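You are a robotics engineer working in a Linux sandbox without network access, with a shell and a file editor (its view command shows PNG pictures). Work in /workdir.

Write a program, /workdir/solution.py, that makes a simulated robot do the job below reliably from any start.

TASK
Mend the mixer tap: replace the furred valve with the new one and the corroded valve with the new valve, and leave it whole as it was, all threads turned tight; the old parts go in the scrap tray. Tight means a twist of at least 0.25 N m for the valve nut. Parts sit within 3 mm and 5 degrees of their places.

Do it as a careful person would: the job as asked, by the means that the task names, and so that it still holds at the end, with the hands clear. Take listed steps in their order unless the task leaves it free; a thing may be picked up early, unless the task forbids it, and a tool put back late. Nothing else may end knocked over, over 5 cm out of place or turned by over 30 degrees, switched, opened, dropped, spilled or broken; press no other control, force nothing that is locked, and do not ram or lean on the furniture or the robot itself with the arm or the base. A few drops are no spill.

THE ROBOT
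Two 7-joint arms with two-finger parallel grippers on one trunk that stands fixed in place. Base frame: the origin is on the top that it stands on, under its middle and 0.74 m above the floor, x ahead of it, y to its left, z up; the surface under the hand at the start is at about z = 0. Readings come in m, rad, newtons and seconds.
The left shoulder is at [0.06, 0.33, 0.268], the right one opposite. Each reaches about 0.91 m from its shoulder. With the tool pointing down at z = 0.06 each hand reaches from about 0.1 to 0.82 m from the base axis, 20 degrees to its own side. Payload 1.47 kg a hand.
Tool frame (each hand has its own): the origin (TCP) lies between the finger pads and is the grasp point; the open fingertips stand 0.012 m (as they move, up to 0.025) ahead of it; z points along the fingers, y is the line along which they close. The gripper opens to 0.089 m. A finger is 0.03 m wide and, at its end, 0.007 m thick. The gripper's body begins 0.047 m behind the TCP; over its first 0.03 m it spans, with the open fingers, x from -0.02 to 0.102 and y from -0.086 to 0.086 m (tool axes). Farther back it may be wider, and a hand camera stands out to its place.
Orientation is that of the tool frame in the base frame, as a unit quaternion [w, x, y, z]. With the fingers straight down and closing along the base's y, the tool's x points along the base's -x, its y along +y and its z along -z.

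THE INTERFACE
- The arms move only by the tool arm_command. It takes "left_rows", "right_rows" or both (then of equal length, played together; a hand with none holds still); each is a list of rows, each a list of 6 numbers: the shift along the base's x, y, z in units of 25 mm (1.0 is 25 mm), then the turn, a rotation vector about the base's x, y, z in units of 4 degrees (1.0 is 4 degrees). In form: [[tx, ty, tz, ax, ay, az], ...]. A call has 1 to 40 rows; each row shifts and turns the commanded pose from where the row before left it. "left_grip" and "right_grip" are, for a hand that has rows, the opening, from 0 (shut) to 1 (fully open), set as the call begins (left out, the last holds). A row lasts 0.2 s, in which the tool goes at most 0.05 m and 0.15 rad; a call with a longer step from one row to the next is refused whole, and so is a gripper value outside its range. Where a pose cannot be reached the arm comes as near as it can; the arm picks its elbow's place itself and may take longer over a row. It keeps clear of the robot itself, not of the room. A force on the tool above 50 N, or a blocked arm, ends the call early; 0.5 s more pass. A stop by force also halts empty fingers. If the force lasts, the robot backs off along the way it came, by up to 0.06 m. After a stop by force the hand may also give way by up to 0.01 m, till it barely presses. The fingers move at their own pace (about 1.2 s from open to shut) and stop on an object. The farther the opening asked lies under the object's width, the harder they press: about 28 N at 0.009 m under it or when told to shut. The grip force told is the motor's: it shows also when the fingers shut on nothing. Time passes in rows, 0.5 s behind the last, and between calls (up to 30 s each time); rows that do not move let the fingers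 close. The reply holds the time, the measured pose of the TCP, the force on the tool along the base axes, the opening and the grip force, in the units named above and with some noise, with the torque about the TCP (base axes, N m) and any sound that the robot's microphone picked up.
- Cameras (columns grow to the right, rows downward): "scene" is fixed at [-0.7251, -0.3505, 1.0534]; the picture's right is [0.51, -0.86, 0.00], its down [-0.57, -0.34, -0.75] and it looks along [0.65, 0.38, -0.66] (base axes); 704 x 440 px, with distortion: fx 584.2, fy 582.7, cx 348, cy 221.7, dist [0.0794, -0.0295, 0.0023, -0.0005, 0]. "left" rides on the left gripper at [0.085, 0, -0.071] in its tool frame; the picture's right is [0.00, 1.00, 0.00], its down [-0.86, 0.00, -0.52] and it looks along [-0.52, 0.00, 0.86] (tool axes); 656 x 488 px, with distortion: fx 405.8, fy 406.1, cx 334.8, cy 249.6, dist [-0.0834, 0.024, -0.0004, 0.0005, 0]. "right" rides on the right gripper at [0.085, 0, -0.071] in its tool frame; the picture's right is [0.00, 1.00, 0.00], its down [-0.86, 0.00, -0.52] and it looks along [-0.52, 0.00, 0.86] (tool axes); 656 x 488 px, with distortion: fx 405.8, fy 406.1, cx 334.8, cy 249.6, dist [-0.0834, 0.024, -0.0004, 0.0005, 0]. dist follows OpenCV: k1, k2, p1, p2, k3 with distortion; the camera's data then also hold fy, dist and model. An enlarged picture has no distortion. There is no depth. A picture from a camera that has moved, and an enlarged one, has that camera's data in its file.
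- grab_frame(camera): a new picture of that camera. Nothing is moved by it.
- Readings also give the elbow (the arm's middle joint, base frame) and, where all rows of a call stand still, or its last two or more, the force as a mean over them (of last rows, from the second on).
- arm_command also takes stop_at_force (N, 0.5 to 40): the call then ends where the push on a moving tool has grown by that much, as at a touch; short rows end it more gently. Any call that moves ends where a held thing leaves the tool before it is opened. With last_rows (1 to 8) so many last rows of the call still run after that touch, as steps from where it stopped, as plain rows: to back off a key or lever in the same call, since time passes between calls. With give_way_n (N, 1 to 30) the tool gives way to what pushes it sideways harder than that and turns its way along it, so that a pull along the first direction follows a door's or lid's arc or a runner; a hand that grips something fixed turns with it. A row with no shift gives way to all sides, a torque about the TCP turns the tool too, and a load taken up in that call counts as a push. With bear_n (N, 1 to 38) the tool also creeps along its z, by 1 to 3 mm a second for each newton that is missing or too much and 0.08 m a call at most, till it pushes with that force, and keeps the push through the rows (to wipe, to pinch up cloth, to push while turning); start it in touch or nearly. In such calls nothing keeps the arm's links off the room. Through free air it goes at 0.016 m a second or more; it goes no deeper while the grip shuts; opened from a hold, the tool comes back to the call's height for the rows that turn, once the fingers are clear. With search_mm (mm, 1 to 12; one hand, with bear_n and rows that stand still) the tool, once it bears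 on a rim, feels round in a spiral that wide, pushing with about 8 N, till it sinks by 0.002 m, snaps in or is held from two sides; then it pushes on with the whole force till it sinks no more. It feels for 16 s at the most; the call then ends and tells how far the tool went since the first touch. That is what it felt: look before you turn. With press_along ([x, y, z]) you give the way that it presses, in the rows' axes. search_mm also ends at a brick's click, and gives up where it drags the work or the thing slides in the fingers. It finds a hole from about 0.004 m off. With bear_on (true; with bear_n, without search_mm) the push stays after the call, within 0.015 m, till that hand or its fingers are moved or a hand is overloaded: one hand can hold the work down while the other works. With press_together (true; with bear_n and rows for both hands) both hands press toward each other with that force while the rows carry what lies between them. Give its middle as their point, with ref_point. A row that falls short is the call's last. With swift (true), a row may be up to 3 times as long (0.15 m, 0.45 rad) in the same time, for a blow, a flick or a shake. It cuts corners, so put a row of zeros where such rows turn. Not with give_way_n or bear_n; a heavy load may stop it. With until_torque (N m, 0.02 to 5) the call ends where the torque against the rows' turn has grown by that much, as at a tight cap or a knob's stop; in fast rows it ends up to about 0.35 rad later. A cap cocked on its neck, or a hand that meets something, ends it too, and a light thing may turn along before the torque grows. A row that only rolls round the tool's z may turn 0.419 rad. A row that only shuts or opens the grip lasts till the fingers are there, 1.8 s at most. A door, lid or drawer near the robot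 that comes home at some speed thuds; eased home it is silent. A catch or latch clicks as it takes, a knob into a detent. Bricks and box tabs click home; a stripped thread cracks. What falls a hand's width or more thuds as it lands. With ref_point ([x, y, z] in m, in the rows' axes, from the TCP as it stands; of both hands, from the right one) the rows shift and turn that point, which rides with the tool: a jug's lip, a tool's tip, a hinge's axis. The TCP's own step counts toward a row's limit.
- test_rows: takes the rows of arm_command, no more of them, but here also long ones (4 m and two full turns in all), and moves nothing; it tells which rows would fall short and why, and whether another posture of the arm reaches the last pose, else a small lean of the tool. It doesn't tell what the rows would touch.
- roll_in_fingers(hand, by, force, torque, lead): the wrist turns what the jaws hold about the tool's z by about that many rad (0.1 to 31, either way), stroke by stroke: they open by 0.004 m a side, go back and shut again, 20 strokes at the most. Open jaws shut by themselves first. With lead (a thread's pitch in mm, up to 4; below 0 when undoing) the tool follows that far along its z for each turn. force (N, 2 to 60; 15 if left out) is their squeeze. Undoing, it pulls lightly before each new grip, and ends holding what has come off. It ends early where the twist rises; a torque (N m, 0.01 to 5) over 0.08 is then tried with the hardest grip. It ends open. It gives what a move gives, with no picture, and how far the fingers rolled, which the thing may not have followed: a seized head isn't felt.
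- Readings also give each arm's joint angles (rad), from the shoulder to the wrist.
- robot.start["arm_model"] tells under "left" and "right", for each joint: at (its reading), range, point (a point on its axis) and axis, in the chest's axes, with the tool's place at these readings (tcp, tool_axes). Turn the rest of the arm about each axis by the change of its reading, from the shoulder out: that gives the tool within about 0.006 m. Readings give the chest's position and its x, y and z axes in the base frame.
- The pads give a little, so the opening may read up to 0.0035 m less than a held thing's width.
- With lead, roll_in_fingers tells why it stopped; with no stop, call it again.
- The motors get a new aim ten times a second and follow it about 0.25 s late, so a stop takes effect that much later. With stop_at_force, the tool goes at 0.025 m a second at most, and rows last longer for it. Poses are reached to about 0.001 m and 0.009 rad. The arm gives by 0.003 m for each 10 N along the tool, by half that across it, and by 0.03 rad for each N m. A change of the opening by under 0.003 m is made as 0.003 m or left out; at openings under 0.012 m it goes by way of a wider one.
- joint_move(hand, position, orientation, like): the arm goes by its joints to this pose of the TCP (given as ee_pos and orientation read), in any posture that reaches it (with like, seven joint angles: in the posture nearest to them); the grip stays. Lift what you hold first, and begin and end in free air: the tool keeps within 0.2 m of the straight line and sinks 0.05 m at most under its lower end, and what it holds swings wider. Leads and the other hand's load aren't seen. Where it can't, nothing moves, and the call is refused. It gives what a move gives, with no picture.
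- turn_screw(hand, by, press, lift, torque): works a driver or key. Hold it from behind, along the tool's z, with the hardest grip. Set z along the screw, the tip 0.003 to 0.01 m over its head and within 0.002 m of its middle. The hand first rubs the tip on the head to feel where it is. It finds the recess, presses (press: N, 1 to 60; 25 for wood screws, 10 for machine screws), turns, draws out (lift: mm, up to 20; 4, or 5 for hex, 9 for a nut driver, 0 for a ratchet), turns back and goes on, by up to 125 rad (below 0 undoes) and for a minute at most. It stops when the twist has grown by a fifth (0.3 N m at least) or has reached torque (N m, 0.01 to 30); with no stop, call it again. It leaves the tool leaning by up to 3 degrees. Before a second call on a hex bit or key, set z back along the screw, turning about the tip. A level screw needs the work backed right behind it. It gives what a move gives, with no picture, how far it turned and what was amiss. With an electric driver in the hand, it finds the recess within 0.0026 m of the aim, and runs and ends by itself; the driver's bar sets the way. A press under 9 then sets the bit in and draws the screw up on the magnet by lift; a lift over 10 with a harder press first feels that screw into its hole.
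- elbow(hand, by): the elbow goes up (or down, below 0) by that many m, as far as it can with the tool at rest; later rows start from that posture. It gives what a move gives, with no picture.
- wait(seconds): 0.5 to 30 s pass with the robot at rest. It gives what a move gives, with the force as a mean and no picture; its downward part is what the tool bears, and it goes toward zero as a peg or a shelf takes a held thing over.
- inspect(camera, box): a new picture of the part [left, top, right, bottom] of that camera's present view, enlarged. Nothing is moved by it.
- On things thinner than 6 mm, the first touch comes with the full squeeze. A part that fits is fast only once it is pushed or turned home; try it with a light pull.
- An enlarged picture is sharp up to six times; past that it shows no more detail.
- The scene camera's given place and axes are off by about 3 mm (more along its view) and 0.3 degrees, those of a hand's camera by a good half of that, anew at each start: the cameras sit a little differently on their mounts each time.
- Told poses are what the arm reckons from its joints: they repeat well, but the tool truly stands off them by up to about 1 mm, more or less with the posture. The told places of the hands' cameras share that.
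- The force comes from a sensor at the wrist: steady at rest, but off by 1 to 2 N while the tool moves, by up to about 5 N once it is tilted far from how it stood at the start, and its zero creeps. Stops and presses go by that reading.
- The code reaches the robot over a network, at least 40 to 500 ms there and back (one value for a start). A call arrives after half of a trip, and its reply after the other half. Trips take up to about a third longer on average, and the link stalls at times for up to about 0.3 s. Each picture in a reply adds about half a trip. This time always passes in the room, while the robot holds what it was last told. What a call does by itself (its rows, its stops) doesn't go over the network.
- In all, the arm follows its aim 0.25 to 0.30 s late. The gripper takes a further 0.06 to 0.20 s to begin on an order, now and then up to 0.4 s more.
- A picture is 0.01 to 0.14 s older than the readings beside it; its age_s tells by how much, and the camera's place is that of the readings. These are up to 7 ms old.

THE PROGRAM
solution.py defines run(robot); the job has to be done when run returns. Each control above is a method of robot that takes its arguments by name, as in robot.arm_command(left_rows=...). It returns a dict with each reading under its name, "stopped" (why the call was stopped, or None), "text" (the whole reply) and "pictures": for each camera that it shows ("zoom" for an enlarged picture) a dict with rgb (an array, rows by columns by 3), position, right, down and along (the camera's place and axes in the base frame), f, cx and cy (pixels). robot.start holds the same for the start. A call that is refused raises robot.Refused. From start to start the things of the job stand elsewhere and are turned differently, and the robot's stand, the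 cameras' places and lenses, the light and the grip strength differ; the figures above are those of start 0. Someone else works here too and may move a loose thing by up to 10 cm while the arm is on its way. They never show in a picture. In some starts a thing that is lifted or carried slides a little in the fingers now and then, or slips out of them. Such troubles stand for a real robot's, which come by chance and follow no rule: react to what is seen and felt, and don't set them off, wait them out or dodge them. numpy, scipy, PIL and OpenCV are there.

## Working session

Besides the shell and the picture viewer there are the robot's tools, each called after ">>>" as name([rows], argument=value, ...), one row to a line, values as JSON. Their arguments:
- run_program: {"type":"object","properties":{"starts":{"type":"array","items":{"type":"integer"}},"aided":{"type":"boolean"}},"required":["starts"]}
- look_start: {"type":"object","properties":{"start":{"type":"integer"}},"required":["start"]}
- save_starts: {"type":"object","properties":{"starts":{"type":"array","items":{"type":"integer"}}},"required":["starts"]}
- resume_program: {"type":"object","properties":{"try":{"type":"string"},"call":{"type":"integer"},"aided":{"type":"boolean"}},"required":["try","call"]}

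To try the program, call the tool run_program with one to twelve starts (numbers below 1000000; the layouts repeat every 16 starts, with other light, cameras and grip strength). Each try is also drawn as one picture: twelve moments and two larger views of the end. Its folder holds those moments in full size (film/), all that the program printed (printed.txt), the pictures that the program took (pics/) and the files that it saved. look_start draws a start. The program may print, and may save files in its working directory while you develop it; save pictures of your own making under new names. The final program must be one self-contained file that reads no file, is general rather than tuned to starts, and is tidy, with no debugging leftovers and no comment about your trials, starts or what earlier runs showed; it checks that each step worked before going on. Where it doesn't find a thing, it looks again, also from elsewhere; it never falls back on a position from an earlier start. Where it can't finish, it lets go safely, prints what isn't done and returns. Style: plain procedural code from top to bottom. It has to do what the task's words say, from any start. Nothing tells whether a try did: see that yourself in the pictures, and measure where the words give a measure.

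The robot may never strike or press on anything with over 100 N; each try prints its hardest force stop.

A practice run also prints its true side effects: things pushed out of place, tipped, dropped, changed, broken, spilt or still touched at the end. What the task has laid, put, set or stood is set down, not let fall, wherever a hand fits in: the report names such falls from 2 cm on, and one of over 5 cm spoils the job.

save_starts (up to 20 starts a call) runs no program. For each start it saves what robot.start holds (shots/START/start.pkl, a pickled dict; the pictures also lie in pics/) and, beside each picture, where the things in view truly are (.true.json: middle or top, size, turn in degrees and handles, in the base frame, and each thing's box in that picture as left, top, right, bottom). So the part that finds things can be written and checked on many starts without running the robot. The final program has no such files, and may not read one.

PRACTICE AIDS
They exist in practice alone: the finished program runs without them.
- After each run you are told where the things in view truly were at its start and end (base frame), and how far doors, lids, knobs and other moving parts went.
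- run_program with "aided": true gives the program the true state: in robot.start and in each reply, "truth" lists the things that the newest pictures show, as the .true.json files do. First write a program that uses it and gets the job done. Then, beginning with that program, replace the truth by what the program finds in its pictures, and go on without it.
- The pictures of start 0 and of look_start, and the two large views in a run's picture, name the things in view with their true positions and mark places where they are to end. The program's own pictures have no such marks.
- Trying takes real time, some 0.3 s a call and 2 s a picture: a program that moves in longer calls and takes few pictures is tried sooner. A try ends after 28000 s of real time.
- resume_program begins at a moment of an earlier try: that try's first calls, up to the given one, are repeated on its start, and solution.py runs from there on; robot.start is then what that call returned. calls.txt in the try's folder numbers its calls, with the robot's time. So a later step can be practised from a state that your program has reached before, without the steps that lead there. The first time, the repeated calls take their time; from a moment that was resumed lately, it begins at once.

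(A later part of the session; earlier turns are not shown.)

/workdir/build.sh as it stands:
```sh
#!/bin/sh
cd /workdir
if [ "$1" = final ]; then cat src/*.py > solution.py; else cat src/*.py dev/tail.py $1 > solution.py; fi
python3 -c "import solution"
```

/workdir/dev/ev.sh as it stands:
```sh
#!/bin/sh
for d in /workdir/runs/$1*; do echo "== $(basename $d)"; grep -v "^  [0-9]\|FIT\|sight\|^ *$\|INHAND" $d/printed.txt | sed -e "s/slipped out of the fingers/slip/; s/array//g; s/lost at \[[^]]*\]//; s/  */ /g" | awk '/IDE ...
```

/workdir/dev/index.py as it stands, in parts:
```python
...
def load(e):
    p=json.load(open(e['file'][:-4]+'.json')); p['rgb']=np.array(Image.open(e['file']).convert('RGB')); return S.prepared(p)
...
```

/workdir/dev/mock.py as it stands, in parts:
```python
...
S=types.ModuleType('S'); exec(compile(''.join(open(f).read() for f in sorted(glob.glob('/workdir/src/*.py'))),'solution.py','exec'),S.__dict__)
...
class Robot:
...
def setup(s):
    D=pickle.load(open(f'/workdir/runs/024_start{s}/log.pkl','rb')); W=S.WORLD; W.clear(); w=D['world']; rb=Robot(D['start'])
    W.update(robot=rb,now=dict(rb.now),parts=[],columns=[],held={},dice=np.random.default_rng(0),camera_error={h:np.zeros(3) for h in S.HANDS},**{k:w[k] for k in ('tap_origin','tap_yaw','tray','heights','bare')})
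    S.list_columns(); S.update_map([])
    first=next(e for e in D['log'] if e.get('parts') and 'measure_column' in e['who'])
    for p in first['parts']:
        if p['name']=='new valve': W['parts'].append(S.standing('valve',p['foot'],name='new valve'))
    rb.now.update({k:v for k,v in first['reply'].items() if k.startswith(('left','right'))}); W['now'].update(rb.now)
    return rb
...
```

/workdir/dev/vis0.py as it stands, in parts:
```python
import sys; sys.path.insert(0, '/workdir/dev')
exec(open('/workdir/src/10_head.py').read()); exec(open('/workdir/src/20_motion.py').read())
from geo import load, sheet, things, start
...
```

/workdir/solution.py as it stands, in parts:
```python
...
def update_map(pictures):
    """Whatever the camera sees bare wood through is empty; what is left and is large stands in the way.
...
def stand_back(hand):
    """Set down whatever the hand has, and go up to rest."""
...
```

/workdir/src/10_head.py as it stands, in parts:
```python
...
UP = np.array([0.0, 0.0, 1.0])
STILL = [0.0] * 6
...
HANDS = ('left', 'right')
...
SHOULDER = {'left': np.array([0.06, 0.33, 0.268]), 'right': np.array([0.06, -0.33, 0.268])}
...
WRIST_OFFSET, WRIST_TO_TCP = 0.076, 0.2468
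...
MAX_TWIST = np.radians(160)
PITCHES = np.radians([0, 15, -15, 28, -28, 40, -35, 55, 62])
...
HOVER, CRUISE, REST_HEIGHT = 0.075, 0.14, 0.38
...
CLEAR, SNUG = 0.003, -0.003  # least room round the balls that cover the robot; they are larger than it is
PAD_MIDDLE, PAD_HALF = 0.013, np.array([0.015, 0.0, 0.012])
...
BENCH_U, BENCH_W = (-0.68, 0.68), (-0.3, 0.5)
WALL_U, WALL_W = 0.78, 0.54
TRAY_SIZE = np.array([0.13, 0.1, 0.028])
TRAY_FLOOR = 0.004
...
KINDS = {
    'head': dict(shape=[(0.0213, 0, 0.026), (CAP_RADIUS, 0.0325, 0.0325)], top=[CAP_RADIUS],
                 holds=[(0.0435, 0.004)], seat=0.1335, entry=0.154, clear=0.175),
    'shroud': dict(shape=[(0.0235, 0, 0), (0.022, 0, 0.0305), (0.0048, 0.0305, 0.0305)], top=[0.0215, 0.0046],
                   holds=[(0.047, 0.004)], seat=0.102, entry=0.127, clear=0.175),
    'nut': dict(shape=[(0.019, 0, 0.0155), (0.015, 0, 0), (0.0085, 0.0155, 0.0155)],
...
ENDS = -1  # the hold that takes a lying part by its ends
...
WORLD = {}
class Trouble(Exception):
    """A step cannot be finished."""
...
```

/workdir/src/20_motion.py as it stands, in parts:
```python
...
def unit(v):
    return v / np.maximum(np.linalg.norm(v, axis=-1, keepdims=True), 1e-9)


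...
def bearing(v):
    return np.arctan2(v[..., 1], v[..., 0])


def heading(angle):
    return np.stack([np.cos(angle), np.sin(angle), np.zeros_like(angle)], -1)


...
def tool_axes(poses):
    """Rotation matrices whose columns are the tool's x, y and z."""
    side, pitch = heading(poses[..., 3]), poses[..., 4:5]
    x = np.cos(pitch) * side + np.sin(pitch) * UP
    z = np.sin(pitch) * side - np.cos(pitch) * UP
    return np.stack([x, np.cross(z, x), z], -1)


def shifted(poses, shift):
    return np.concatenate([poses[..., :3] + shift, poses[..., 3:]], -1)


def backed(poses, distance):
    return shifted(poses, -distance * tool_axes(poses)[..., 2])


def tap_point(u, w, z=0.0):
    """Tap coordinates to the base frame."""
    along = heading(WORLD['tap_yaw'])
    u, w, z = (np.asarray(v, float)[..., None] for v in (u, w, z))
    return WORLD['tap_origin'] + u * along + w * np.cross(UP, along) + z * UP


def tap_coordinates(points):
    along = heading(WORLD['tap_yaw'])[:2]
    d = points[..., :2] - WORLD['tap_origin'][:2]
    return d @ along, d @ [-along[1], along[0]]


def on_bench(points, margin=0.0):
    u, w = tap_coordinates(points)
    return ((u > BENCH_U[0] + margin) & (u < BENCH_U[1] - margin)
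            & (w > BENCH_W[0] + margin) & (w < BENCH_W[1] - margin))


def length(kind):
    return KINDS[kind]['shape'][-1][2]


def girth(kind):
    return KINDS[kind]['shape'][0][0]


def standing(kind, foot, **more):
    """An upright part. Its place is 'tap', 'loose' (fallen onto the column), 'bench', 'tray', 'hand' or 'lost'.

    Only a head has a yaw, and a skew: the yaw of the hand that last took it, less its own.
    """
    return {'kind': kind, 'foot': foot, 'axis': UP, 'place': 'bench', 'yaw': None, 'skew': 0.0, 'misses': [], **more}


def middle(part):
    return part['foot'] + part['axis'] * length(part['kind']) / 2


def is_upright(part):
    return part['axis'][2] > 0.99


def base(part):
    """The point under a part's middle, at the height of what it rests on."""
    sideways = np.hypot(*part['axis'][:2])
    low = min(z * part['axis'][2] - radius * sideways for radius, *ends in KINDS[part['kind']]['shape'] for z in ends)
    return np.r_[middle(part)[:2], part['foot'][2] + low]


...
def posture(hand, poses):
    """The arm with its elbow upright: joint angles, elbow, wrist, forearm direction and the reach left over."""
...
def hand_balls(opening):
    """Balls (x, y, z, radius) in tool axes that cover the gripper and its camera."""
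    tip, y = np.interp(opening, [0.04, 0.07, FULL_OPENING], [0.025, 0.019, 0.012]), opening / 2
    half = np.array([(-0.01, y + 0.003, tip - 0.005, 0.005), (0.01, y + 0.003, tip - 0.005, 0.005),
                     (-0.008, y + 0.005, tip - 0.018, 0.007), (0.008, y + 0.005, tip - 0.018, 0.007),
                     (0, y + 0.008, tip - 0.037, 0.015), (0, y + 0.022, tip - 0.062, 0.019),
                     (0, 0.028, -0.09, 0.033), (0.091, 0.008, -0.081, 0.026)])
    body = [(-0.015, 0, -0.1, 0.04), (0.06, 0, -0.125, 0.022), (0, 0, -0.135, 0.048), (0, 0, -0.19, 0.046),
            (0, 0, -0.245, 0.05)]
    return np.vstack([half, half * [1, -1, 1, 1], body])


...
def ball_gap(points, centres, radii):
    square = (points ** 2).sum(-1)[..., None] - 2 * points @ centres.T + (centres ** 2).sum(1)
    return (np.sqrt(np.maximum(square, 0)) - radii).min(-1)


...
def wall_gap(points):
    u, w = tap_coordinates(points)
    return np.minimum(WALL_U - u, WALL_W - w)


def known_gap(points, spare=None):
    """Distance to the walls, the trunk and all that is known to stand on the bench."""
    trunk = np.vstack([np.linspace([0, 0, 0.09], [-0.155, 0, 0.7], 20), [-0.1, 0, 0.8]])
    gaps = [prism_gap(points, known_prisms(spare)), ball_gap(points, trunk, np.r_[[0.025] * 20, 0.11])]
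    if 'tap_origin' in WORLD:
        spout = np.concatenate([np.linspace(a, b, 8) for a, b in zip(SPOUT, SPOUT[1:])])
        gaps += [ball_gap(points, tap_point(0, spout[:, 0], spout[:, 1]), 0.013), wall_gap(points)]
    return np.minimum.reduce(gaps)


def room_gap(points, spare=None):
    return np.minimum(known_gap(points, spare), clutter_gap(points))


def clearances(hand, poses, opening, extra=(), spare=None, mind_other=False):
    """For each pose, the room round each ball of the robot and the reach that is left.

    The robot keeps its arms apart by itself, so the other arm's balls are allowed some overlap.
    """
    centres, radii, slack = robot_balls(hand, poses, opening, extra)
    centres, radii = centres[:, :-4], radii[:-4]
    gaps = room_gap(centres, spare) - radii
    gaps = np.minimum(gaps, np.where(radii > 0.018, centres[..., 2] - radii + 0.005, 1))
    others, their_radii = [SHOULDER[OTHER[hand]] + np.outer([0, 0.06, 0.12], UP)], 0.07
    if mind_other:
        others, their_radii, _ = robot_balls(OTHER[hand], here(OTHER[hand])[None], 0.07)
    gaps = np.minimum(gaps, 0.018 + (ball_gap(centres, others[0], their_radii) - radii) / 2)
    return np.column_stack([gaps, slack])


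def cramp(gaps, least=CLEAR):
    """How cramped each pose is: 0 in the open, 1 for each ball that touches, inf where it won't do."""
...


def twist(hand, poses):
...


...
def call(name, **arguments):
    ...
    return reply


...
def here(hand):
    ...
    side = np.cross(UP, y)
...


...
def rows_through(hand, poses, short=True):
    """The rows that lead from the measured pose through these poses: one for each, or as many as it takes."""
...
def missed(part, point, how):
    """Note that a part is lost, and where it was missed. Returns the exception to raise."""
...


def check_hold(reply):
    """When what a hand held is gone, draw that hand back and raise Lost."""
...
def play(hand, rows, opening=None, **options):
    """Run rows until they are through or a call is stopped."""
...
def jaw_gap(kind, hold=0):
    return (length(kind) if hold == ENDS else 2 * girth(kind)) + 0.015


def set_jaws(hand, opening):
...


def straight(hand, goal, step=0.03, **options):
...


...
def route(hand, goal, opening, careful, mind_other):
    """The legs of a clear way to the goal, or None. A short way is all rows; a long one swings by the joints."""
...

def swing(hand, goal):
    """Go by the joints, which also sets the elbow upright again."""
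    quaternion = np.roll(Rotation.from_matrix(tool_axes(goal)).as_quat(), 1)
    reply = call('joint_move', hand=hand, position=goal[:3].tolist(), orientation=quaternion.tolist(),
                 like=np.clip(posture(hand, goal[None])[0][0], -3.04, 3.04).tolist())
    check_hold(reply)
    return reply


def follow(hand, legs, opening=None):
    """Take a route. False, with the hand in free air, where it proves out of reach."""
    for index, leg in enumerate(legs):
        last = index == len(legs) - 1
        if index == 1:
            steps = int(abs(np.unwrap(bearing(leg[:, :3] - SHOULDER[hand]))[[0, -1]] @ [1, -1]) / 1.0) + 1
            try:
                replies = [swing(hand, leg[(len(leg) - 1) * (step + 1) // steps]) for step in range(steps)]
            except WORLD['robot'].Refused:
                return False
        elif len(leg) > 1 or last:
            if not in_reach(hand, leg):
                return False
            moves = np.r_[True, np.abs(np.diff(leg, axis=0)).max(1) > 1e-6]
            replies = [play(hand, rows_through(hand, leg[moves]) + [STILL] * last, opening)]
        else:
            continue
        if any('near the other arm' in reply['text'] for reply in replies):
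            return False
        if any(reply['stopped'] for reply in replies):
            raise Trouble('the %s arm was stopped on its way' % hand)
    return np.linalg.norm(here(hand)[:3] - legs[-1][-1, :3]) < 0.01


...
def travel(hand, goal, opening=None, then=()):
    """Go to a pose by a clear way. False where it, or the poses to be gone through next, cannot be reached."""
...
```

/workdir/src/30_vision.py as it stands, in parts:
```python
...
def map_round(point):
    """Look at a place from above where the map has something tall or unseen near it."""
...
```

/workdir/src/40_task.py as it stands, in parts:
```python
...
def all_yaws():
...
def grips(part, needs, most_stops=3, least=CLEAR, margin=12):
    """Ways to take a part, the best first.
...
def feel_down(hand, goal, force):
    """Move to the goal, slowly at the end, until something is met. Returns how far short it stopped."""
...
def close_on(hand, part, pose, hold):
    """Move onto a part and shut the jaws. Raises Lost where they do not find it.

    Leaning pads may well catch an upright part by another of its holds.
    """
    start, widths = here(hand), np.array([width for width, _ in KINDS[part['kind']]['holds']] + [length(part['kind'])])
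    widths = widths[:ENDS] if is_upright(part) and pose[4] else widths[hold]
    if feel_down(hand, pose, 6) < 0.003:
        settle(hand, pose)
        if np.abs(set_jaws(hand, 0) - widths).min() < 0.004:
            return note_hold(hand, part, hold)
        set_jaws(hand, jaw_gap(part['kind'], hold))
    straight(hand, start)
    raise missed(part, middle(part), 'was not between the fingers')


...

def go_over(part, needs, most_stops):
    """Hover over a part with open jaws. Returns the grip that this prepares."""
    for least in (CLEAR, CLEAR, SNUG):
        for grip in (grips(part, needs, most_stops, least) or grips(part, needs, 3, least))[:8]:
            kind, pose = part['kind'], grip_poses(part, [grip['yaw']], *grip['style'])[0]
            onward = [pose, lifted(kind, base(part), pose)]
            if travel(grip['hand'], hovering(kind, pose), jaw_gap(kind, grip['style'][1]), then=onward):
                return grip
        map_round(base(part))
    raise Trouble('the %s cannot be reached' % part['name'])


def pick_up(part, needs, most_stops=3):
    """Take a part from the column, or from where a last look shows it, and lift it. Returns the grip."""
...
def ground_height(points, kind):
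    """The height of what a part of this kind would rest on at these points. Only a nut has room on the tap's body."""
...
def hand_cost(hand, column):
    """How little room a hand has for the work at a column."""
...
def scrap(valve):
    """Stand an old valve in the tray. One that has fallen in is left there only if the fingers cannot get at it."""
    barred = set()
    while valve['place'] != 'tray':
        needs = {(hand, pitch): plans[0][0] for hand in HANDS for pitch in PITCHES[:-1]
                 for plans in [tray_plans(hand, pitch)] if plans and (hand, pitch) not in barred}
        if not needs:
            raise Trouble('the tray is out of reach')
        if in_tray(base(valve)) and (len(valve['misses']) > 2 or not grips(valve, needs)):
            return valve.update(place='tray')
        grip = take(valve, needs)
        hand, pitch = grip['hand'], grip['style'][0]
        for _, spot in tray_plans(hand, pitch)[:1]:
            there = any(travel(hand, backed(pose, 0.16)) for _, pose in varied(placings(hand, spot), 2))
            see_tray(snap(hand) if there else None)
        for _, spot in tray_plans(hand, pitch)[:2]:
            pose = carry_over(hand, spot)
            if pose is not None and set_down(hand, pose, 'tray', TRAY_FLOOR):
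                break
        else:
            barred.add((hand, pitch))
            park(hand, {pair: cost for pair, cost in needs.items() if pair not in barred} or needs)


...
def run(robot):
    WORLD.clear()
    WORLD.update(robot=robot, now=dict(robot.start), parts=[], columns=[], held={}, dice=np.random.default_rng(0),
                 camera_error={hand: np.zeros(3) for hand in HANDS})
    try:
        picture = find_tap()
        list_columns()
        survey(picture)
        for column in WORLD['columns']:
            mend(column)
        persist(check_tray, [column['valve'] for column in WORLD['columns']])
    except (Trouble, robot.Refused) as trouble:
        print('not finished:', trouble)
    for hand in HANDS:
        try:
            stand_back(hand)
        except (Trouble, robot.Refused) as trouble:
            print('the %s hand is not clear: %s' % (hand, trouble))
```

```bash
cd /workdir && cat > /tmp/q.py <<'E'
import pickle,sys,numpy as np,glob,re,collections
C=collections.Counter()
for f in sorted(glob.glob('runs/02[4-9]*/log.pkl'))+sorted(glob.glob('runs/03*/log.pkl')):
    d=pickle.load(open(f,'rb'))
    for e in d['log']:
        r=e.get('reply')
        if r and (r.get('stopped') or 'leant' in r['text']):
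            s=re.sub(r'[-0-9.]+','#',str(r['stopped'])).replace('left hand','H').replace('right hand','H')[:130]
            if 'changed by as much' in s: continue
            C[(s, 'leant' in r['text'], e['who'].split('<')[0])]+=1
for k,v in sorted(C.items()): print(v,k)
E
python3 /tmp/q.py
```

```text
1 ('None', True, 'straight')
1 ('None', True, 'travel')
2 ('stopped (H): the held thing left the tool; the commanded pose is now the measured one', False, 'travel')
19 ('stopped in row # (H): it sank and bears again, or is held from two sides; the commanded pose is now the measured one', False, 'put_on')
26 ('stopped in row # (H): the arm was blocked (arm near the other arm); the commanded pose is now the measured one', False, 'retire')
1 ('stopped in row # (H): the arm was blocked (arm near the other arm); the commanded pose is now the measured one', False, 'travel')
5 ('stopped in row # (H): the arm was blocked (forearm on something outside); the commanded pose is now the measured one', True, '')
2 ('stopped in row # (H): the arm was blocked (forearm on something outside); the commanded pose is now the measured one', True, 'travel')
1 ('stopped in row # (H): the arm was blocked (hand on something outside); the commanded pose is now the measured one', True, 'travel')
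1 ('stopped in row # (H): the arm was blocked; the commanded pose is now the measured one', True, '')
1 ('stopped in row # (H): the arm was blocked; the commanded pose is now the measured one', True, 'travel')
1 ('stopped in row # (H): the force on the tool passed its limit at # N (the readings are from after the stop); the commanded pose is ', False, 'straight')
2 ('stopped in row # (H): the force on the tool passed its limit at # N (the readings are from after the stop); the commanded pose is ', False, 'travel')
3 ('stopped in row # (H): the held thing left the tool; the commanded pose is now the measured one', False, 'feel_down')
1 ('stopped in row # (H): the held thing left the tool; the commanded pose is now the measured one', False, 'retire')
14 ('stopped in row # (H): the held thing left the tool; the commanded pose is now the measured one', False, 'straight')
16 ('stopped in row # (H): the held thing left the tool; the commanded pose is now the measured one', False, 'travel')
69 ('stopped in row # (H): the torque grew by the amount asked; the commanded pose is now the measured one', False, 'turn')
```

```bash
cd /workdir && ls dev; cat dev/t9.py dev/t10.py dev/t11.py; grep -l -i resume dev/* ; cat dev/sub.py
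```

```text
a1.py
a2.py
a3.py
b1.py
b2.py
b3.py
b4.py
b5.py
b6.py
c0.py
c1.py
c10.py
c11.py
c2.py
c3.py
c4.py
c5.py
c6.py
c7.py
c8.py
c9.py
dataset.py
drops.py
e1.py
e10.py
e11.py
e12.py
e13.py
e14.py
e2.py
e3.py
e4.py
e5.py
e6.py
e7.py
e8.py
e9.py
el.py
el2.py
ends.py
ev.sh
geo.py
index.py
kin0.py
lib.py
m.png
m2.png
mock.py
mont.py
probe.py
rest.py
s1.py
s2.py
s3.py
s4.py
s5.py
s6.py
s7.py
s8.py
s9.py
scenes0.png
scenes1.png
sub.py
sum.sh
t1.py
t10.py
t11.py
t2.py
t3.py
t4.py
t5.py
t6.py
t7.py
t8.py
t9.py
tail.py
vis0.py
x.py
from mock import *
import os
res=[]
for s in map(int,sys.argv[2:]):
    if not os.path.exists(f'/workdir/runs/024_start{s}/log.pkl'): continue
    rng=np.random.default_rng(s)
    rb=setup(s); W=S.WORLD; c=W['column']=W['columns'][0]
    hand=min((S.hand_cost(h,c),h) for h in S.HANDS)[1]
    n=0
    while n<24:
        spot=S.tap_point(rng.normal(0,0.17),rng.normal(0.06,0.13)); kind=list(S.KINDS)[n%4]
        axis=[S.UP,-S.UP,S.heading(rng.uniform(0,6.28)),S.heading(rng.uniform(0,6.28))][n//4%4]
        p=S.standing(kind,spot-axis*S.length(kind)/2,axis=axis,name=kind); p['foot']=p['foot']-S.base(p)[2]*S.UP
        ends=np.array([p['foot'],p['foot']+axis*S.length(kind)])*[1,1,0]+[0,0,0.012]
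        if not S.on_bench(spot) or S.known_gap(ends).min()<S.girth(kind) or S.clutter_gap(ends).min()<0.001: continue
        n+=1; W['parts'].append(p)
        g=S.grips(p,{(hand,0.0):0},margin=0); W['parts'].pop()
        res.append((s,kind,axis,spot,np.array(S.tap_coordinates(spot)),S.clutter_gap(ends).min(),g[0] if g else None))
pickle.dump(res,open(sys.argv[1],'wb'))
import pickle,numpy as np
np.set_printoptions(suppress=True,precision=2)
R=pickle.load(open('/tmp/a.pkl','rb'))+pickle.load(open('/tmp/b.pkl','rb'))
print(len(R),'none',sum(r[-1] is None for r in R),'ends',sum(r[-1] is not None and r[-1]['style'][1]==-1 for r in R))
for r in R:
    if r[-1] is None: print(r[0],r[1],r[2],'xy',r[3][:2],'uw',r[4],'clut %.3f'%r[5])
from mock import *
R=[r for r in pickle.load(open(sys.argv[1],'rb')) if r[-1] is None]
src=''.join(open(f).read() for f in sorted(glob.glob('/workdir/src/*.py')))
import inspect,re
def fn(name):
    m=re.search(r'^def %s\(.*?(?=^def |^# ---)'%name,src,re.S|re.M); return m.group(0)
V={'nolift':('lifted','max(0.045,','max(0.01,'),'nohover':('hovering','HOVER +','0.02 +'),'j5':('posture','1.4 - np','2.2 - np'),'clut':('room_gap','clutter_gap(points)','clutter_gap(points)+0.012'),
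   'least':('cramp','least=0.003','least=-0.003'),'twist':('stances','< MAX_TWIST','< 9'),'yaws':('grip_yaws','[0, -0.2, 0.2]','[0,-0.2,0.2,-0.45,0.45]')}
last=None
for s,kind,axis,spot,uw,cl,_ in R:
    if s!=last: rb=setup(s); W=S.WORLD; c=W['column']=W['columns'][0]; hand=min((S.hand_cost(h,c),h) for h in S.HANDS)[1]; last=s
    p=S.standing(kind,spot-axis*S.length(kind)/2,axis=axis,name=kind); p['foot']=p['foot']-S.base(p)[2]*S.UP; W['parts'].append(p); out=[]
    for k,(f,a,b) in V.items():
        assert a in fn(f); exec(fn(f).replace(a,b),S.__dict__)
        if S.grips(p,{(hand,0.0):0},margin=-99): out.append(k)
        exec(fn(f),S.__dict__)
    P=S.PITCHES; S.PITCHES=np.radians([8,-8,21,-21,34,47,70,-42,-50])
    g=S.grips(p,{(hand,0.0):0},margin=-99)
    if g: out.append('p%.0f'%np.degrees(g[0]['style'][0]))
    S.PITCHES=P; W['parts'].pop()
    print(s,kind,'%.0f'%axis[2],uw.round(2),'%.2f'%cl,*out,flush=True)
def sub(p,*pairs):
    s=open(p).read()
    for a,b in zip(pairs[::2],pairs[1::2]):
        assert s.count(a)==1,(s.count(a),a)
        s=s.replace(a,b)
    open(p,'w').write(s)
```

```bash
cd /workdir && cp -r src old/src_034 && cat > /tmp/e.py <<'E'
import sys; sys.path.insert(0,'dev'); from sub import sub
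sub('src/20_motion.py',
"""            (0, 0, -0.245, 0.05)]""","""            (0, 0, -0.25, 0.054)]""",
"""        gaps += [ball_gap(points, tap_point(0, spout[:, 0], spout[:, 1]), 0.013), wall_gap(points)]
""","""        gaps += [ball_gap(points, tap_point(0, spout[:, 0], spout[:, 1]), 0.013),
                 wall_gap(points) - np.minimum(0.1 * points[..., 2], WALL_BERTH)]
""",
"""    return np.column_stack([gaps, slack])
""","""    for bump in WORLD['bumps']:
        slack = np.minimum(slack, np.linalg.norm(poses[:, :3] - bump, axis=1) - 0.06)
    return np.column_stack([gaps, slack])
""",
"""    \"\"\"For each pose, the room round each ball of the robot and the reach that is left.
""","""    \"\"\"For each pose, the room round each ball of the robot and the reach that is left; none is near a bump.
""",
"""    return (length(kind) if hold == ENDS else 2 * girth(kind)) + 0.015
""","""    return (length(kind) if hold == ENDS else KINDS[kind]['holds'][hold][0]) + 0.016
""",
'''def swing(hand, goal):
    """Go by the joints, which also sets the elbow upright again."""
    quaternion = np.roll(Rotation.from_matrix(tool_axes(goal)).as_quat(), 1)
    reply = call('joint_move', hand=hand, position=goal[:3].tolist(), orientation=quaternion.tolist(),
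                 like=np.clip(posture(hand, goal[None])[0][0], -3.04, 3.04).tolist())
    check_hold(reply)
    return reply
''','''def swing(hand, leg):
    """Go along a leg by the joints, which also sets the elbow upright again."""
    steps = int(np.ptp(np.unwrap(bearing(leg[:, :3] - SHOULDER[hand])))) + 1
    for goal in leg[(len(leg) - 1) * np.arange(1, steps + 1) // steps]:
        quaternion = np.roll(Rotation.from_matrix(tool_axes(goal)).as_quat(), 1)
        reply = call('joint_move', hand=hand, position=goal[:3].tolist(), orientation=quaternion.tolist(),
                     like=np.clip(posture(hand, goal[None])[0][0], -3.04, 3.04).tolist())
        check_hold(reply)
        if reply['stopped']:
            break
    return reply


def recoil(hand, leg):
    """Note where the arm has met something, and go back a little along the leg."""
    WORLD['bumps'].append(here(hand)[:3])
    off = sum(np.linalg.norm((backed(leg, back) - backed(here(hand), back))[:, :3], axis=1) for back in (0, WRIST_TO_TCP))
    play(hand, rows_through(hand, leg[:max(off.argmin(), 1)][::-1][:4]))
    if len(WORLD['bumps']) > 1:
        raise Trouble('the %s arm was stopped on its way' % hand)
''',
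'''    """Take a route. False, with the hand in free air, where it proves out of reach."""
''','''    """Take a route. False, with the hand in free air, where it proves out of reach or barred."""
''',
'''            steps = int(abs(np.unwrap(bearing(leg[:, :3] - SHOULDER[hand]))[[0, -1]] @ [1, -1]) / 1.0) + 1
            try:
                replies = [swing(hand, leg[(len(leg) - 1) * (step + 1) // steps]) for step in range(steps)]
''','''            try:
                reply = swing(hand, leg)
''',
'''            replies = [play(hand, rows_through(hand, leg[moves]) + [STILL] * last, opening)]
''','''            reply = play(hand, rows_through(hand, leg[moves]) + [STILL] * last, opening)
''',
'''        if any('near the other arm' in reply['text'] for reply in replies):
            return False
        if any(reply['stopped'] for reply in replies):
            raise Trouble('the %s arm was stopped on its way' % hand)
''','''        if 'near the other arm' in reply['text']:
            return False
        if reply['stopped']:
            recoil(hand, leg)
            return False
''')
sub('src/10_head.py',"WALL_U, WALL_W = 0.78, 0.54\n","WALL_U, WALL_W, WALL_BERTH = 0.78, 0.54, 0.015\n")
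sub('src/40_task.py',
"parts=[], columns=[], held={}, dice=np.random.default_rng(0),\n                 camera_error=","parts=[], columns=[], held={}, bumps=[],\n                 dice=np.random.default_rng(0), camera_error=",
'''    Leaning pads may well catch an upright part by another of its holds.
''','''    Leaning pads may well catch an upright part by another of its holds, and one that lies askew.
''',
'''        if np.abs(set_jaws(hand, 0) - widths).min() < 0.004:
''','''        excess = set_jaws(hand, 0) - widths
        if np.any((excess > -0.004) & (excess < (0.004 if is_upright(part) else 0.007))):
''',
'''def go_over(part, needs, most_stops):
''','''def pushes(part, needs):
    """Yield (hand, pose, way) for pushes with shut fingers that take a part to where it can be gripped."""
    kind, spot = part['kind'], base(part)
    yaws, pitches = (a.ravel() for a in np.meshgrid(all_yaws(), PITCHES))
    room = min(room_gap(middle(part)[None], spot)[0], girth(kind))
    for way in np.vstack([distance * heading(all_yaws()[::2]) for distance in (0.04, 0.08, 0.12)]):
        if (room_gap(np.linspace(middle(part), middle(part) + way, 12), spot).min() < room - 0.004
                or ground_height(spot + way, kind) != ground_height(spot, kind)
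                or not (on_bench(spot + way, 0.02) or wall_gap(spot + way) < 0.07)):
            continue
        behind = spot - unit(way) * (girth(kind) + abs(part['axis'] @ unit(way)) * length(kind) / 2 + 0.015)
        tips = behind + np.outer(0.004 + PAD_HALF[0] * np.abs(np.sin(pitches)), UP)
        poses = backed(np.column_stack([tips, yaws, pitches]), PAD_MIDDLE + PAD_HALF[2])
        track = [backed(poses, HOVER)] + [shifted(poses, share * way) for share in (0, 0.3, 0.6, 1)]
        for hand in HANDS:
            cost = sum(cramp(clearances(hand, some, 0, spare=spot), 0) for some in track) + 3 * np.abs(pitches)
            cost += np.where(np.abs(twist(hand, poses)) < MAX_TWIST, 8 * np.abs(heading(yaws) @ unit(way)), np.inf)
            if cost.min() < np.inf and grips(dict(part, foot=part['foot'] + way), needs, margin=-np.inf):
                yield hand, poses[cost.argmin()], way


def nudge(part, needs):
    """Push a part out of a tight place, and raise Lost for it to be looked at anew. Returns if no push will do."""
    for hand, pose, way in islice(pushes(part, needs), 6):
        if travel(hand, backed(pose, HOVER), 0, then=[pose, shifted(pose, way)]):
            if feel_down(hand, pose, 4) < 0.003:
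                feel_down(hand, shifted(pose, way + 0.008 * unit(way)), 5)
            straight(hand, backed(here(hand), HOVER))
            raise missed(part, middle(part) + way, 'was pushed out of a tight place')


def go_over(part, needs, most_stops):
''',
'''        map_round(base(part))
    raise Trouble('the %s cannot be reached' % part['name'])
''','''        map_round(base(part))
    if part['place'] == 'bench':
        nudge(part, needs)
    raise Trouble('the %s cannot be reached' % part['name'])
''',
"not grips(valve, needs)):","not grips(valve, needs, 3, SNUG)):")
sub('dev/mock.py',"held={},dice","held={},bumps=[],dice")
E
python3 /tmp/e.py && cat > dev/t12.py <<'E'
from mock import *
R=[r for r in pickle.load(open(sys.argv[1],'rb')) if r[-1] is None]
last=None
for s,kind,axis,spot,uw,cl,_ in R:
    if s!=last: rb=setup(s); W=S.WORLD; c=W['column']=W['columns'][0]; hand=min((S.hand_cost(h,c),h) for h in S.HANDS)[1]; last=s
    p=S.standing(kind,spot-axis*S.length(kind)/2,axis=axis,name=kind); p['foot']=p['foot']-S.base(p)[2]*S.UP; W['parts'].append(p); t=time.time()
    needs={(hand,0.0):0}
    if S.grips(p,needs,3,S.SNUG,margin=-99): out='snug'
    else:
        g=next(S.pushes(p,needs),None); out=g and 'push %s %s %s'%(g[0],np.degrees(g[1][3:]).round(),g[2][:2])
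    W['parts'].pop()
    print(s,kind,'%.0f'%axis[2],spot[:2].round(2),uw.round(2),'%.2f'%cl,out,'%.0fs'%(time.time()-t),flush=True)
E
ls /tmp/*.pkl; cd dev; (python3 t12.py /tmp/a.pkl > /tmp/a.txt 2>&1 &  python3 t12.py /tmp/b.pkl > /tmp/b.txt 2>&1; wait); cat /tmp/a.txt /tmp/b.txt
```

```text
/tmp/R.pkl
/tmp/a.pkl
/tmp/b.pkl
/tmp/badwood.pkl
/tmp/el.pkl
/tmp/index.pkl
/tmp/s1_0.pkl
/tmp/s1_1.pkl
0 head 0 [0.3  0.03] [0.07 0.15] 0.05 push left [60. 55.] [-0.02  -0.035] 10s
0 head 0 [0.35 0.06] [0.04 0.19] 0.00 None 3s
0 head 1 [0.35 0.1 ] [-0.   0.2] 0.02 None 3s
0 nut 1 [0.26 0.04] [0.06 0.11] 0.09 snug 0s
1 head 1 [ 0.37 -0.26] [0.06 0.17] 0.03 snug 0s
1 shroud 1 [ 0.32 -0.35] [0.15 0.12] 0.03 push right [60. 55.] [ 0.   -0.08] 3s
1 nut 1 [ 0.3  -0.26] [0.06 0.1 ] 0.06 None 4s
1 head -1 [ 0.29 -0.24] [0.04 0.09] 0.08 None 3s
1 head 0 [ 0.3  -0.21] [0.01 0.1 ] 0.08 None 6s
1 shroud 0 [ 0.33 -0.28] [0.08 0.12] 0.01 None 3s
1 valve 0 [ 0.31 -0.41] [0.21 0.11] 0.00 snug 0s
1 shroud -1 [ 0.11 -0.25] [ 0.05 -0.09] 0.24 snug 0s
1 valve -1 [ 0.29 -0.2 ] [-0.01  0.08] 0.11 snug 0s
2 shroud 0 [0.91 0.  ] [0.4 0.1] 0.07 None 4s
3 shroud 1 [0.74 0.1 ] [-0.15  0.49] 0.01 snug 0s
4 nut 1 [0.34 0.03] [0.02 0.08] 0.15 push left [-60. -28.] [0.   0.04] 3s
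4 shroud -1 [ 0.46 -0.06] [0.11 0.2 ] 0.01 snug 0s
7 head 1 [ 0.3 -0.1] [0.  0.1] 0.12 snug 0s
7 shroud 1 [ 0.13 -0.02] [-0.08 -0.07] 0.28 None 2s
7 head -1 [ 0.28 -0.09] [-0.01  0.07] 0.14 snug 1s
7 shroud -1 [ 0.28 -0.08] [-0.02  0.07] 0.15 snug 0s
7 shroud 1 [ 0.27 -0.13] [0.03 0.07] 0.10 None 3s
7 head -1 [ 0.28 -0.23] [0.13 0.08] 0.05 None 3s
8 head 0 [ 0.38 -0.41] [0.31 0.13] 0.01 snug 0s
8 nut 1 [ 0.44 -0.14] [0.04 0.19] 0.03 push right [45. 55.] [0.02  0.034] 1s
9 shroud 0 [ 0.37 -0.  ] [0.06 0.11] 0.12 snug 0s
9 nut 0 [ 0.35 -0.03] [0.08 0.09] 0.14 snug 0s
9 valve 0 [ 0.43 -0.2 ] [0.25 0.18] 0.00 push right [-15.  55.] [-0.    0.08] 4s
10 head 1 [0.33 0.29] [-0.04  0.08] 0.21 None 3s
10 shroud -1 [0.38 0.12] [0.13 0.13] 0.03 snug 1s
13 head 1 [ 0.47 -0.08] [0.02 0.21] 0.02 snug 0s
14 head 1 [ 0.19 -0.02] [ 0.12 -0.07] 0.26 snug 0s
14 nut 1 [0.67 0.04] [0.06 0.42] 0.02 None 4s
14 head -1 [0.33 0.03] [0.07 0.08] 0.12 snug 0s
14 head 0 [0.33 0.14] [-0.04  0.07] 0.15 snug 1s
14 shroud 1 [0.33 0.1 ] [0.   0.07] 0.13 None 5s
```

```bash
cd /workdir && cat > /tmp/e.py <<'E'
import sys; sys.path.insert(0,'dev'); from sub import sub
sub('src/40_task.py',
"spare=spot), 0) for some in track)","spare=spot), SNUG) for some in track)",
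"for distance in (0.04, 0.08, 0.12)]","for distance in (0.025, 0.05, 0.08, 0.12)]",
"foot=part['foot'] + way), needs, margin=-np.inf)","foot=part['foot'] + way), needs, 3, SNUG, -np.inf)")
E
python3 /tmp/e.py; cd dev; (python3 t12.py /tmp/a.pkl > /tmp/a.txt 2>&1 &  python3 t12.py /tmp/b.pkl > /tmp/b.txt 2>&1; wait); cat /tmp/a.txt /tmp/b.txt | grep -v snug
```

```text
0 head 0 [0.3  0.03] [0.07 0.15] 0.05 push left [60. 55.] [-0.012 -0.022] 18s
0 head 0 [0.35 0.06] [0.04 0.19] 0.00 None 4s
0 head 1 [0.35 0.1 ] [-0.   0.2] 0.02 push left [45. 62.] [-0.     0.025] 3s
1 shroud 1 [ 0.32 -0.35] [0.15 0.12] 0.03 push right [60. 62.] [-0.012 -0.022] 4s
1 nut 1 [ 0.3  -0.26] [0.06 0.1 ] 0.06 None 9s
1 head -1 [ 0.29 -0.24] [0.04 0.09] 0.08 None 9s
1 head 0 [ 0.3  -0.21] [0.01 0.1 ] 0.08 None 19s
1 shroud 0 [ 0.33 -0.28] [0.08 0.12] 0.01 None 7s
2 shroud 0 [0.91 0.  ] [0.4 0.1] 0.07 None 5s
4 nut 1 [0.34 0.03] [0.02 0.08] 0.15 push left [ 45. -35.] [-0.    -0.025] 1s
7 shroud 1 [ 0.13 -0.02] [-0.08 -0.07] 0.28 None 3s
7 shroud 1 [ 0.27 -0.13] [0.03 0.07] 0.10 None 6s
7 head -1 [ 0.28 -0.23] [0.13 0.08] 0.05 None 6s
8 nut 1 [ 0.44 -0.14] [0.04 0.19] 0.03 push left [210. -35.] [0.    0.025] 3s
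9 valve 0 [ 0.43 -0.2 ] [0.25 0.18] 0.00 push left [-15.  55.] [-0.     0.025] 7s
10 head 1 [0.33 0.29] [-0.04  0.08] 0.21 push left [210.  62.] [0.025 0.043] 3s
14 nut 1 [0.67 0.04] [0.06 0.42] 0.02 None 6s
14 shroud 1 [0.33 0.1 ] [0.   0.07] 0.13 push left [-75. -35.] [0.   0.05] 6s
```

```bash
cd /workdir && dev/ev.sh 034_start26; dev/ev.sh 034_start55; for s in 26 55; do tail -1 runs/034_start$s/calls.txt; python3 - <<E
import pickle,numpy as np
d=pickle.load(open('runs/034_start$s/log.pkl','rb')); w=d['world']; print(list(w), len(d['log']), w['column']['name'], w['held'].keys())
for p in w['parts']: print(p['name'],p['place'],p['foot'].round(3),p['axis'].round(2),len(p['misses']))
E
done; ls -la runs/034_start26/log.pkl
```

```text
== 034_start26
D the hot head slip | id0.64 id0.51  -> bench [0.533 0.4389 0.0213] tilt 90 truth ('hot tap head', [0.534, 0.438, 0.022], 90, -78.0)
D the hot shroud slip |  -> loose [0.2551 0.34 0.1172] tilt 0 truth ('tap shroud', [0.246, 0.342, 0.136], 32, -94.0)
the hot shroud was not between the fingers |  -> loose [0.2551 0.34 0.1172] tilt 0 truth ('tap shroud', [0.246, 0.343, 0.136], 31, -92.0)
the hot shroud was not between the fingers | id0.39 id0.55 id0.56 id1.06  -> loose [0.2472 0.3426 0.1374] tilt 33 truth ('tap shroud', [0.246, 0.343, 0.136], 31, -92.0)
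D the hot nut slip | id1.41  -> bench [0.3295 0.6541 0.0078] tilt 0 truth ('valve nut', [0.33, 0.655, 0.008], 0, -109.0)
D the hot valve slip |  -> loose [0.2551 0.34 0.121 ] tilt 0 truth ('new valve', [0.319, 0.332, 0.033], 0, -114.0)
the hot valve was not between the fingers |  -> loose [0.2551 0.34 0.121 ] tilt 0 truth ('new valve', [0.319, 0.332, 0.033], 0, -114.0)
the hot valve was not between the fingers | id0.28 id0.48  -> loose [0.2589 0.3392 0.1146] tilt 146 truth ('new valve', [0.319, 0.332, 0.033], 0, -114.0)
the hot valve was not between the fingers | id0.27 id0.71  -> bench [0.3457 0.2431 0.012 ] tilt 90 truth ('furred valve', [0.346, 0.244, 0.012], 90, -134.0)
not finished: the hot valve cannot be reached | cpu 134 | 

== 034_start55
the hot head slip |  -> loose [ 0.2041 -0.0106 0.1498] tilt 0 truth ('hot tap head', [0.205, -0.01, 0.151], 0, -89.0)
D the hot head slip |  -> loose [ 0.2041 -0.0106 0.1498] tilt 0 truth ('hot tap head', [0.205, -0.01, 0.151], 0, -89.0)
D the hot shroud slip |  -> loose [ 0.2041 -0.0106 0.1172] tilt 0 truth ('tap shroud', [0.204, -0.01, 0.117], 0, -83.0)
D the hot nut slip | id0.82  -> bench [ 0.3861 -0.071 0.0078] tilt 180 truth ('valve nut', [0.469, -0.001, 0.106], 0, 168.0)
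D the hot valve slip | id0.86  -> bench [ 0.1708 -0.4005 0.016 ] tilt 90 truth ('furred valve', [0.171, -0.402, 0.016], 90, 165.0)
the new valve slip | id0.66  -> bench [ 0.0687 -0.044 0.012 ] tilt 90 truth ('new valve', [0.07, -0.044, 0.012], 90, 63.0)
the new valve was not between the fingers | id0.63  -> bench [ 0.0676 -0.0434 0.012 ] tilt 90 truth ('new valve', [0.068, -0.044, 0.012], 90, 59.0)
the new valve was not between the fingers | id0.62  -> bench [ 0.066 -0.0433 0.012 ] tilt 90 truth ('new valve', [0.066, -0.044, 0.012], 90, 55.0)
the new valve was not between the fingers | id0.64  -> bench [ 0.0649 -0.0434 0.012 ] tilt 90 truth ('new valve', [0.066, -0.044, 0.012], 90, 53.0)
the new valve was not between the fingers | id0.64 id0.15  -> bench [ 0.096 -0.0699 0.012 ] tilt 90 truth ('new valve', [0.065, -0.044, 0.012], 90, 50.0)
D the new valve slip | id0.65  -> bench [ 0.0913 -0.0859 0.012 ] tilt 90 truth ('new valve', [0.093, -0.085, 0.012], 90, -128.0)
the cold shroud slip | id0.85  -> bench [0.6964 0.0807 0.0152] tilt 180 truth ('tap shroud', [0.698, 0.046, 0.026], 100, -22.0)
D the cold nut slip |  -> loose [ 0.2047 -0.1894 0.116 ] tilt 0 truth None
the cold nut was not between the fingers |  -> loose [ 0.2047 -0.1894 0.116 ] tilt 0 truth None
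the cold nut was not between the fingers | id0.31 id0.73  -> bench [ 0.7035 -0.2549 0.019 ] tilt 90 truth None
D the cold valve slip |  -> loose [ 0.2047 -0.1894 0.121 ] tilt 0 truth ('new valve', [0.205, -0.01, 0.121], 0, 56.0)
the cold valve was not between the fingers |  -> loose [ 0.2047 -0.1894 0.121 ] tilt 0 truth ('new valve', [0.205, -0.01, 0.121], 0, 56.0)
the cold valve was not between the fingers | id0.59 id0.38  -> bench [ 0.295 -0.3853 0.012 ] tilt 90 truth ('new valve', [0.205, -0.01, 0.121], 0, 56.0)
D the new valve slip | id0.72  -> bench [0.081 0.0896 0.033 ] tilt 0 truth ('new valve', [0.024, 0.218, 0.033], 0, -25.0)
not finished: the cold nut cannot be reached | cpu 451 | 

340 594.0 s arm_command
['now', 'parts', 'columns', 'held', 'dice', 'camera_error', 'tap_origin', 'tap_yaw', 'tray', 'heights', 'bare', 'column'] 340 hot dict_keys([])
hot head bench [0.549 0.442 0.021] [-0.98 -0.2   0.  ] 1
hot shroud bench [0.4  0.41 0.  ] [0. 0. 1.] 0
hot nut bench [0.329 0.654 0.   ] [0. 0. 1.] 1
hot valve bench [0.369 0.22  0.012] [-0.7   0.71  0.  ] 4
cold head tap [0.255 0.162 0.134] [0. 0. 1.] 0
cold shroud tap [0.255 0.162 0.102] [0. 0. 1.] 0
cold nut tap [0.255 0.162 0.104] [0. 0. 1.] 0
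cold valve tap [0.255 0.162 0.088] [0. 0. 1.] 0
new valve bench [0.319 0.333 0.   ] [0. 0. 1.] 0
new valve bench [0.186 0.549 0.   ] [0. 0. 1.] 0
1143 2358.5 s grab_frame
['now', 'parts', 'columns', 'held', 'dice', 'camera_error', 'tap_origin', 'tap_yaw', 'tray', 'heights', 'bare', 'column'] 1147 cold dict_keys([])
hot head tap [ 0.204 -0.011  0.134] [0. 0. 1.] 0
hot shroud tap [ 0.204 -0.011  0.102] [0. 0. 1.] 0
hot nut tap [ 0.204 -0.011  0.104] [0. 0. 1.] 0
hot valve tray [ 0.181 -0.369  0.016] [-0.3  -0.95  0.  ] 1
cold head bench [0.35 0.04 0.  ] [0. 0. 1.] 0
cold shroud bench [0.696 0.081 0.03 ] [-0. -0. -1.] 1
cold nut bench [ 0.704 -0.247  0.019] [-0.01 -1.    0.  ] 3
cold valve tray [ 0.225 -0.374  0.004] [0. 0. 1.] 0
new valve tap [ 0.205 -0.011  0.088] [0. 0. 1.] 0
new valve tap [ 0.205 -0.19   0.088] [0. 0. 1.] 0
-rw-r--r-- 1 agent agent 4475855 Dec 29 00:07 runs/034_start26/log.pkl
```

```bash
cd /workdir && cat > dev/mkresume.py <<'E'
import sys,pickle,zlib,base64
run,body=sys.argv[1],sys.argv[2]
w=pickle.load(open('runs/%s/log.pkl'%run,'rb'))['world']; w.pop('now')
blob=base64.b64encode(zlib.compress(pickle.dumps(w))).decode()
open('dev/res.py','w').write('''
import zlib as _z, base64 as _b
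def _run(robot):
    WORLD.clear(); WORLD.update(bumps=[]); WORLD.update(_pk.loads(_z.decompress(_b.b64decode(%r))))
    WORLD.update(robot=robot, now=dict(robot.start)); update_map([])
    column = WORLD['column']; hand = min((hand_cost(h, column), h) for h in HANDS)[1]
    try:
%s
    except Trouble as e: print('not finished', e)
    for h in HANDS: stand_back(h)
''' % (blob, '\n'.join('        '+l for l in body.split(';;'))))
E
python3 dev/mkresume.py 034_start26 "persist(scrap, column['valve']);;for p in (spare_valves()[0], column['nut'], column['shroud'], column['head']): persist(fit, hand, column, p)" && ./build.sh dev/res.py && ls -la solution.py
```

```text
-rw-r--r-- 1 agent agent 221383 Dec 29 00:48 solution.py
```

>>> resume_program(try="034_start26", call=340, aided=true)

```text
start 26: the program crashed; ended at 594 s after 0 calls; force stops 0; side effects: tap worn hot was dropped, not set down; picture: runs/035_start26/film.png
truly, at the start (base frame, m): tap shroud middle [0.255, 0.34, 0.117], turned -90.0 degrees; new valve middle [0.319, 0.332, 0.033], turned -114.0 degrees; tap shroud middle [0.255, 0.16, 0.117], turned -90.0 degrees; hot tap head middle [0.255, 0.34, 0.15], turned -90.0 degrees; cold tap head middle [0.255, 0.16, 0.15], turned -90.0 degrees; tap scrap top [0.154, -0.053, 0.004], turned -126.0 degrees; mixer tap leaflet middle [0.524, -0.109, 0.133], turned -78.0 degrees; valve block middle [0.255, 0.53, 0.008], turned -90.0 degrees
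truly, at the end (base frame, m): tap shroud middle [0.398, 0.411, 0.015], turned -109.0 degrees; new valve middle [0.319, 0.332, 0.033], turned -114.0 degrees; tap shroud middle [0.255, 0.16, 0.117], turned -90.0 degrees; valve nut middle [0.33, 0.655, 0.008], turned -109.0 degrees; hot tap head middle [0.534, 0.438, 0.022], turned -78.0 degrees; cold tap head middle [0.255, 0.16, 0.15], turned -90.0 degrees; furred valve middle [0.346, 0.244, 0.012], turned -134.0 degrees; tap scrap top [0.154, -0.053, 0.004], turned -126.0 degrees; mixer tap leaflet middle [0.524, -0.109, 0.133], turned -78.0 degrees
Traceback (most recent call last):
  File "solution.py", line 1895, in run
    _DROP = np.random.default_rng(int(robot.start['pictures']['scene']['rgb'].sum()))
                                      ~~~~~~~~~~~~~~~~~~~~~~~^^^^^^^^^
KeyError: 'scene'
```

```bash
cd /workdir && sed -i "s/_DROP = np.random.default_rng(int(robot.start\['pictures'\]\['scene'\]\['rgb'\].sum()))/_DROP = np.random.default_rng(int(sum(p['rgb'].sum() for p in robot.start['pictures'].values())))/" dev/tail.py && ./build.sh dev/res.py
```

```text
(no output)
```

>>> resume_program(try="034_start26", call=340, aided=true)

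```text
start 26: the program ran to its end; ended at 594 s after 0 calls; force stops 0; side effects: tap worn hot was dropped, not set down; picture: runs/036_start26/film.png
truly, at the start (base frame, m): tap shroud middle [0.255, 0.34, 0.117], turned -90.0 degrees; new valve middle [0.319, 0.332, 0.033], turned -114.0 degrees; tap shroud middle [0.255, 0.16, 0.117], turned -90.0 degrees; hot tap head middle [0.255, 0.34, 0.15], turned -90.0 degrees; cold tap head middle [0.255, 0.16, 0.15], turned -90.0 degrees; tap scrap top [0.154, -0.053, 0.004], turned -126.0 degrees; mixer tap leaflet middle [0.524, -0.109, 0.133], turned -78.0 degrees; valve block middle [0.255, 0.53, 0.008], turned -90.0 degrees
truly, at the end (base frame, m): tap shroud middle [0.398, 0.411, 0.015], turned -109.0 degrees; new valve middle [0.319, 0.332, 0.033], turned -114.0 degrees; tap shroud middle [0.255, 0.16, 0.117], turned -90.0 degrees; valve nut middle [0.33, 0.655, 0.008], turned -109.0 degrees; hot tap head middle [0.534, 0.438, 0.022], turned -78.0 degrees; cold tap head middle [0.255, 0.16, 0.15], turned -90.0 degrees; furred valve middle [0.346, 0.244, 0.012], turned -134.0 degrees; tap scrap top [0.154, -0.053, 0.004], turned -126.0 degrees; mixer tap leaflet middle [0.524, -0.109, 0.133], turned -78.0 degrees
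```

```bash
cd /workdir && head -c 1500 runs/036_start26/printed.txt
```

```text
not finished the hot valve cannot be reached
cpu 24
                                                                                                                                                                                                                                                                                                                                                                                                                                                                                                                                                                                                                                                                                                                                                                                                                                                                                                                                                                                                                                                                                                                                                                                                                                                                                                                                                                                                                                                                                                        
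```

```bash
cd /workdir && cat > dev/t13.py <<'E'
from mock import *
d=pickle.load(open('/workdir/runs/%s/log.pkl'%sys.argv[1],'rb')); W=S.WORLD; W.update(d['world'],bumps=[]); W['robot']=Robot(W['now']); S.update_map([])
p=next(p for p in W['parts'] if p['name']==sys.argv[2]); print(S.tap_coordinates(S.middle(p)))
needs={('left',0.0):0}; G=S.grips
def g(part,*a,**k):
    r=G(part,*a,**k); print(' push ok',(part['foot']-p['foot'])[:2],len(r)); return r
print(len(G(p,needs,3,S.SNUG))); S.grips=g
for h,pose,way in S.pushes(p,needs): print(h,pose,way)
E
cd dev; python3 t13.py 034_start26 "hot valve" | head -30;  python3 t13.py 034_start55 "cold nut" | head
```

```text
(np.float64(0.008349920959350433), np.float64(0.09023851293352526))
0
 push ok [-0.    -0.025] 0
 push ok [ 0.012 -0.022] 0
 push ok [0.    0.025] 0
 push ok [0.    0.025] 0
 push ok [-0.022  0.013] 0
 push ok [-0.025  0.   ] 0
 push ok [-0.022 -0.012] 0
 push ok [-0.013 -0.022] 0
(np.float64(0.15501799892432516), np.float64(0.4994484543454247))
0
 push ok [ 0.    -0.025] 0
 push ok [ 0.    -0.025] 0
 push ok [ 0.013 -0.022] 0
 push ok [ 0.013 -0.022] 0
 push ok [0.012 0.022] 0
 push ok [0.012 0.022] 0
 push ok [-0.     0.025] 0
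 push ok [-0.013  0.022] 0
```

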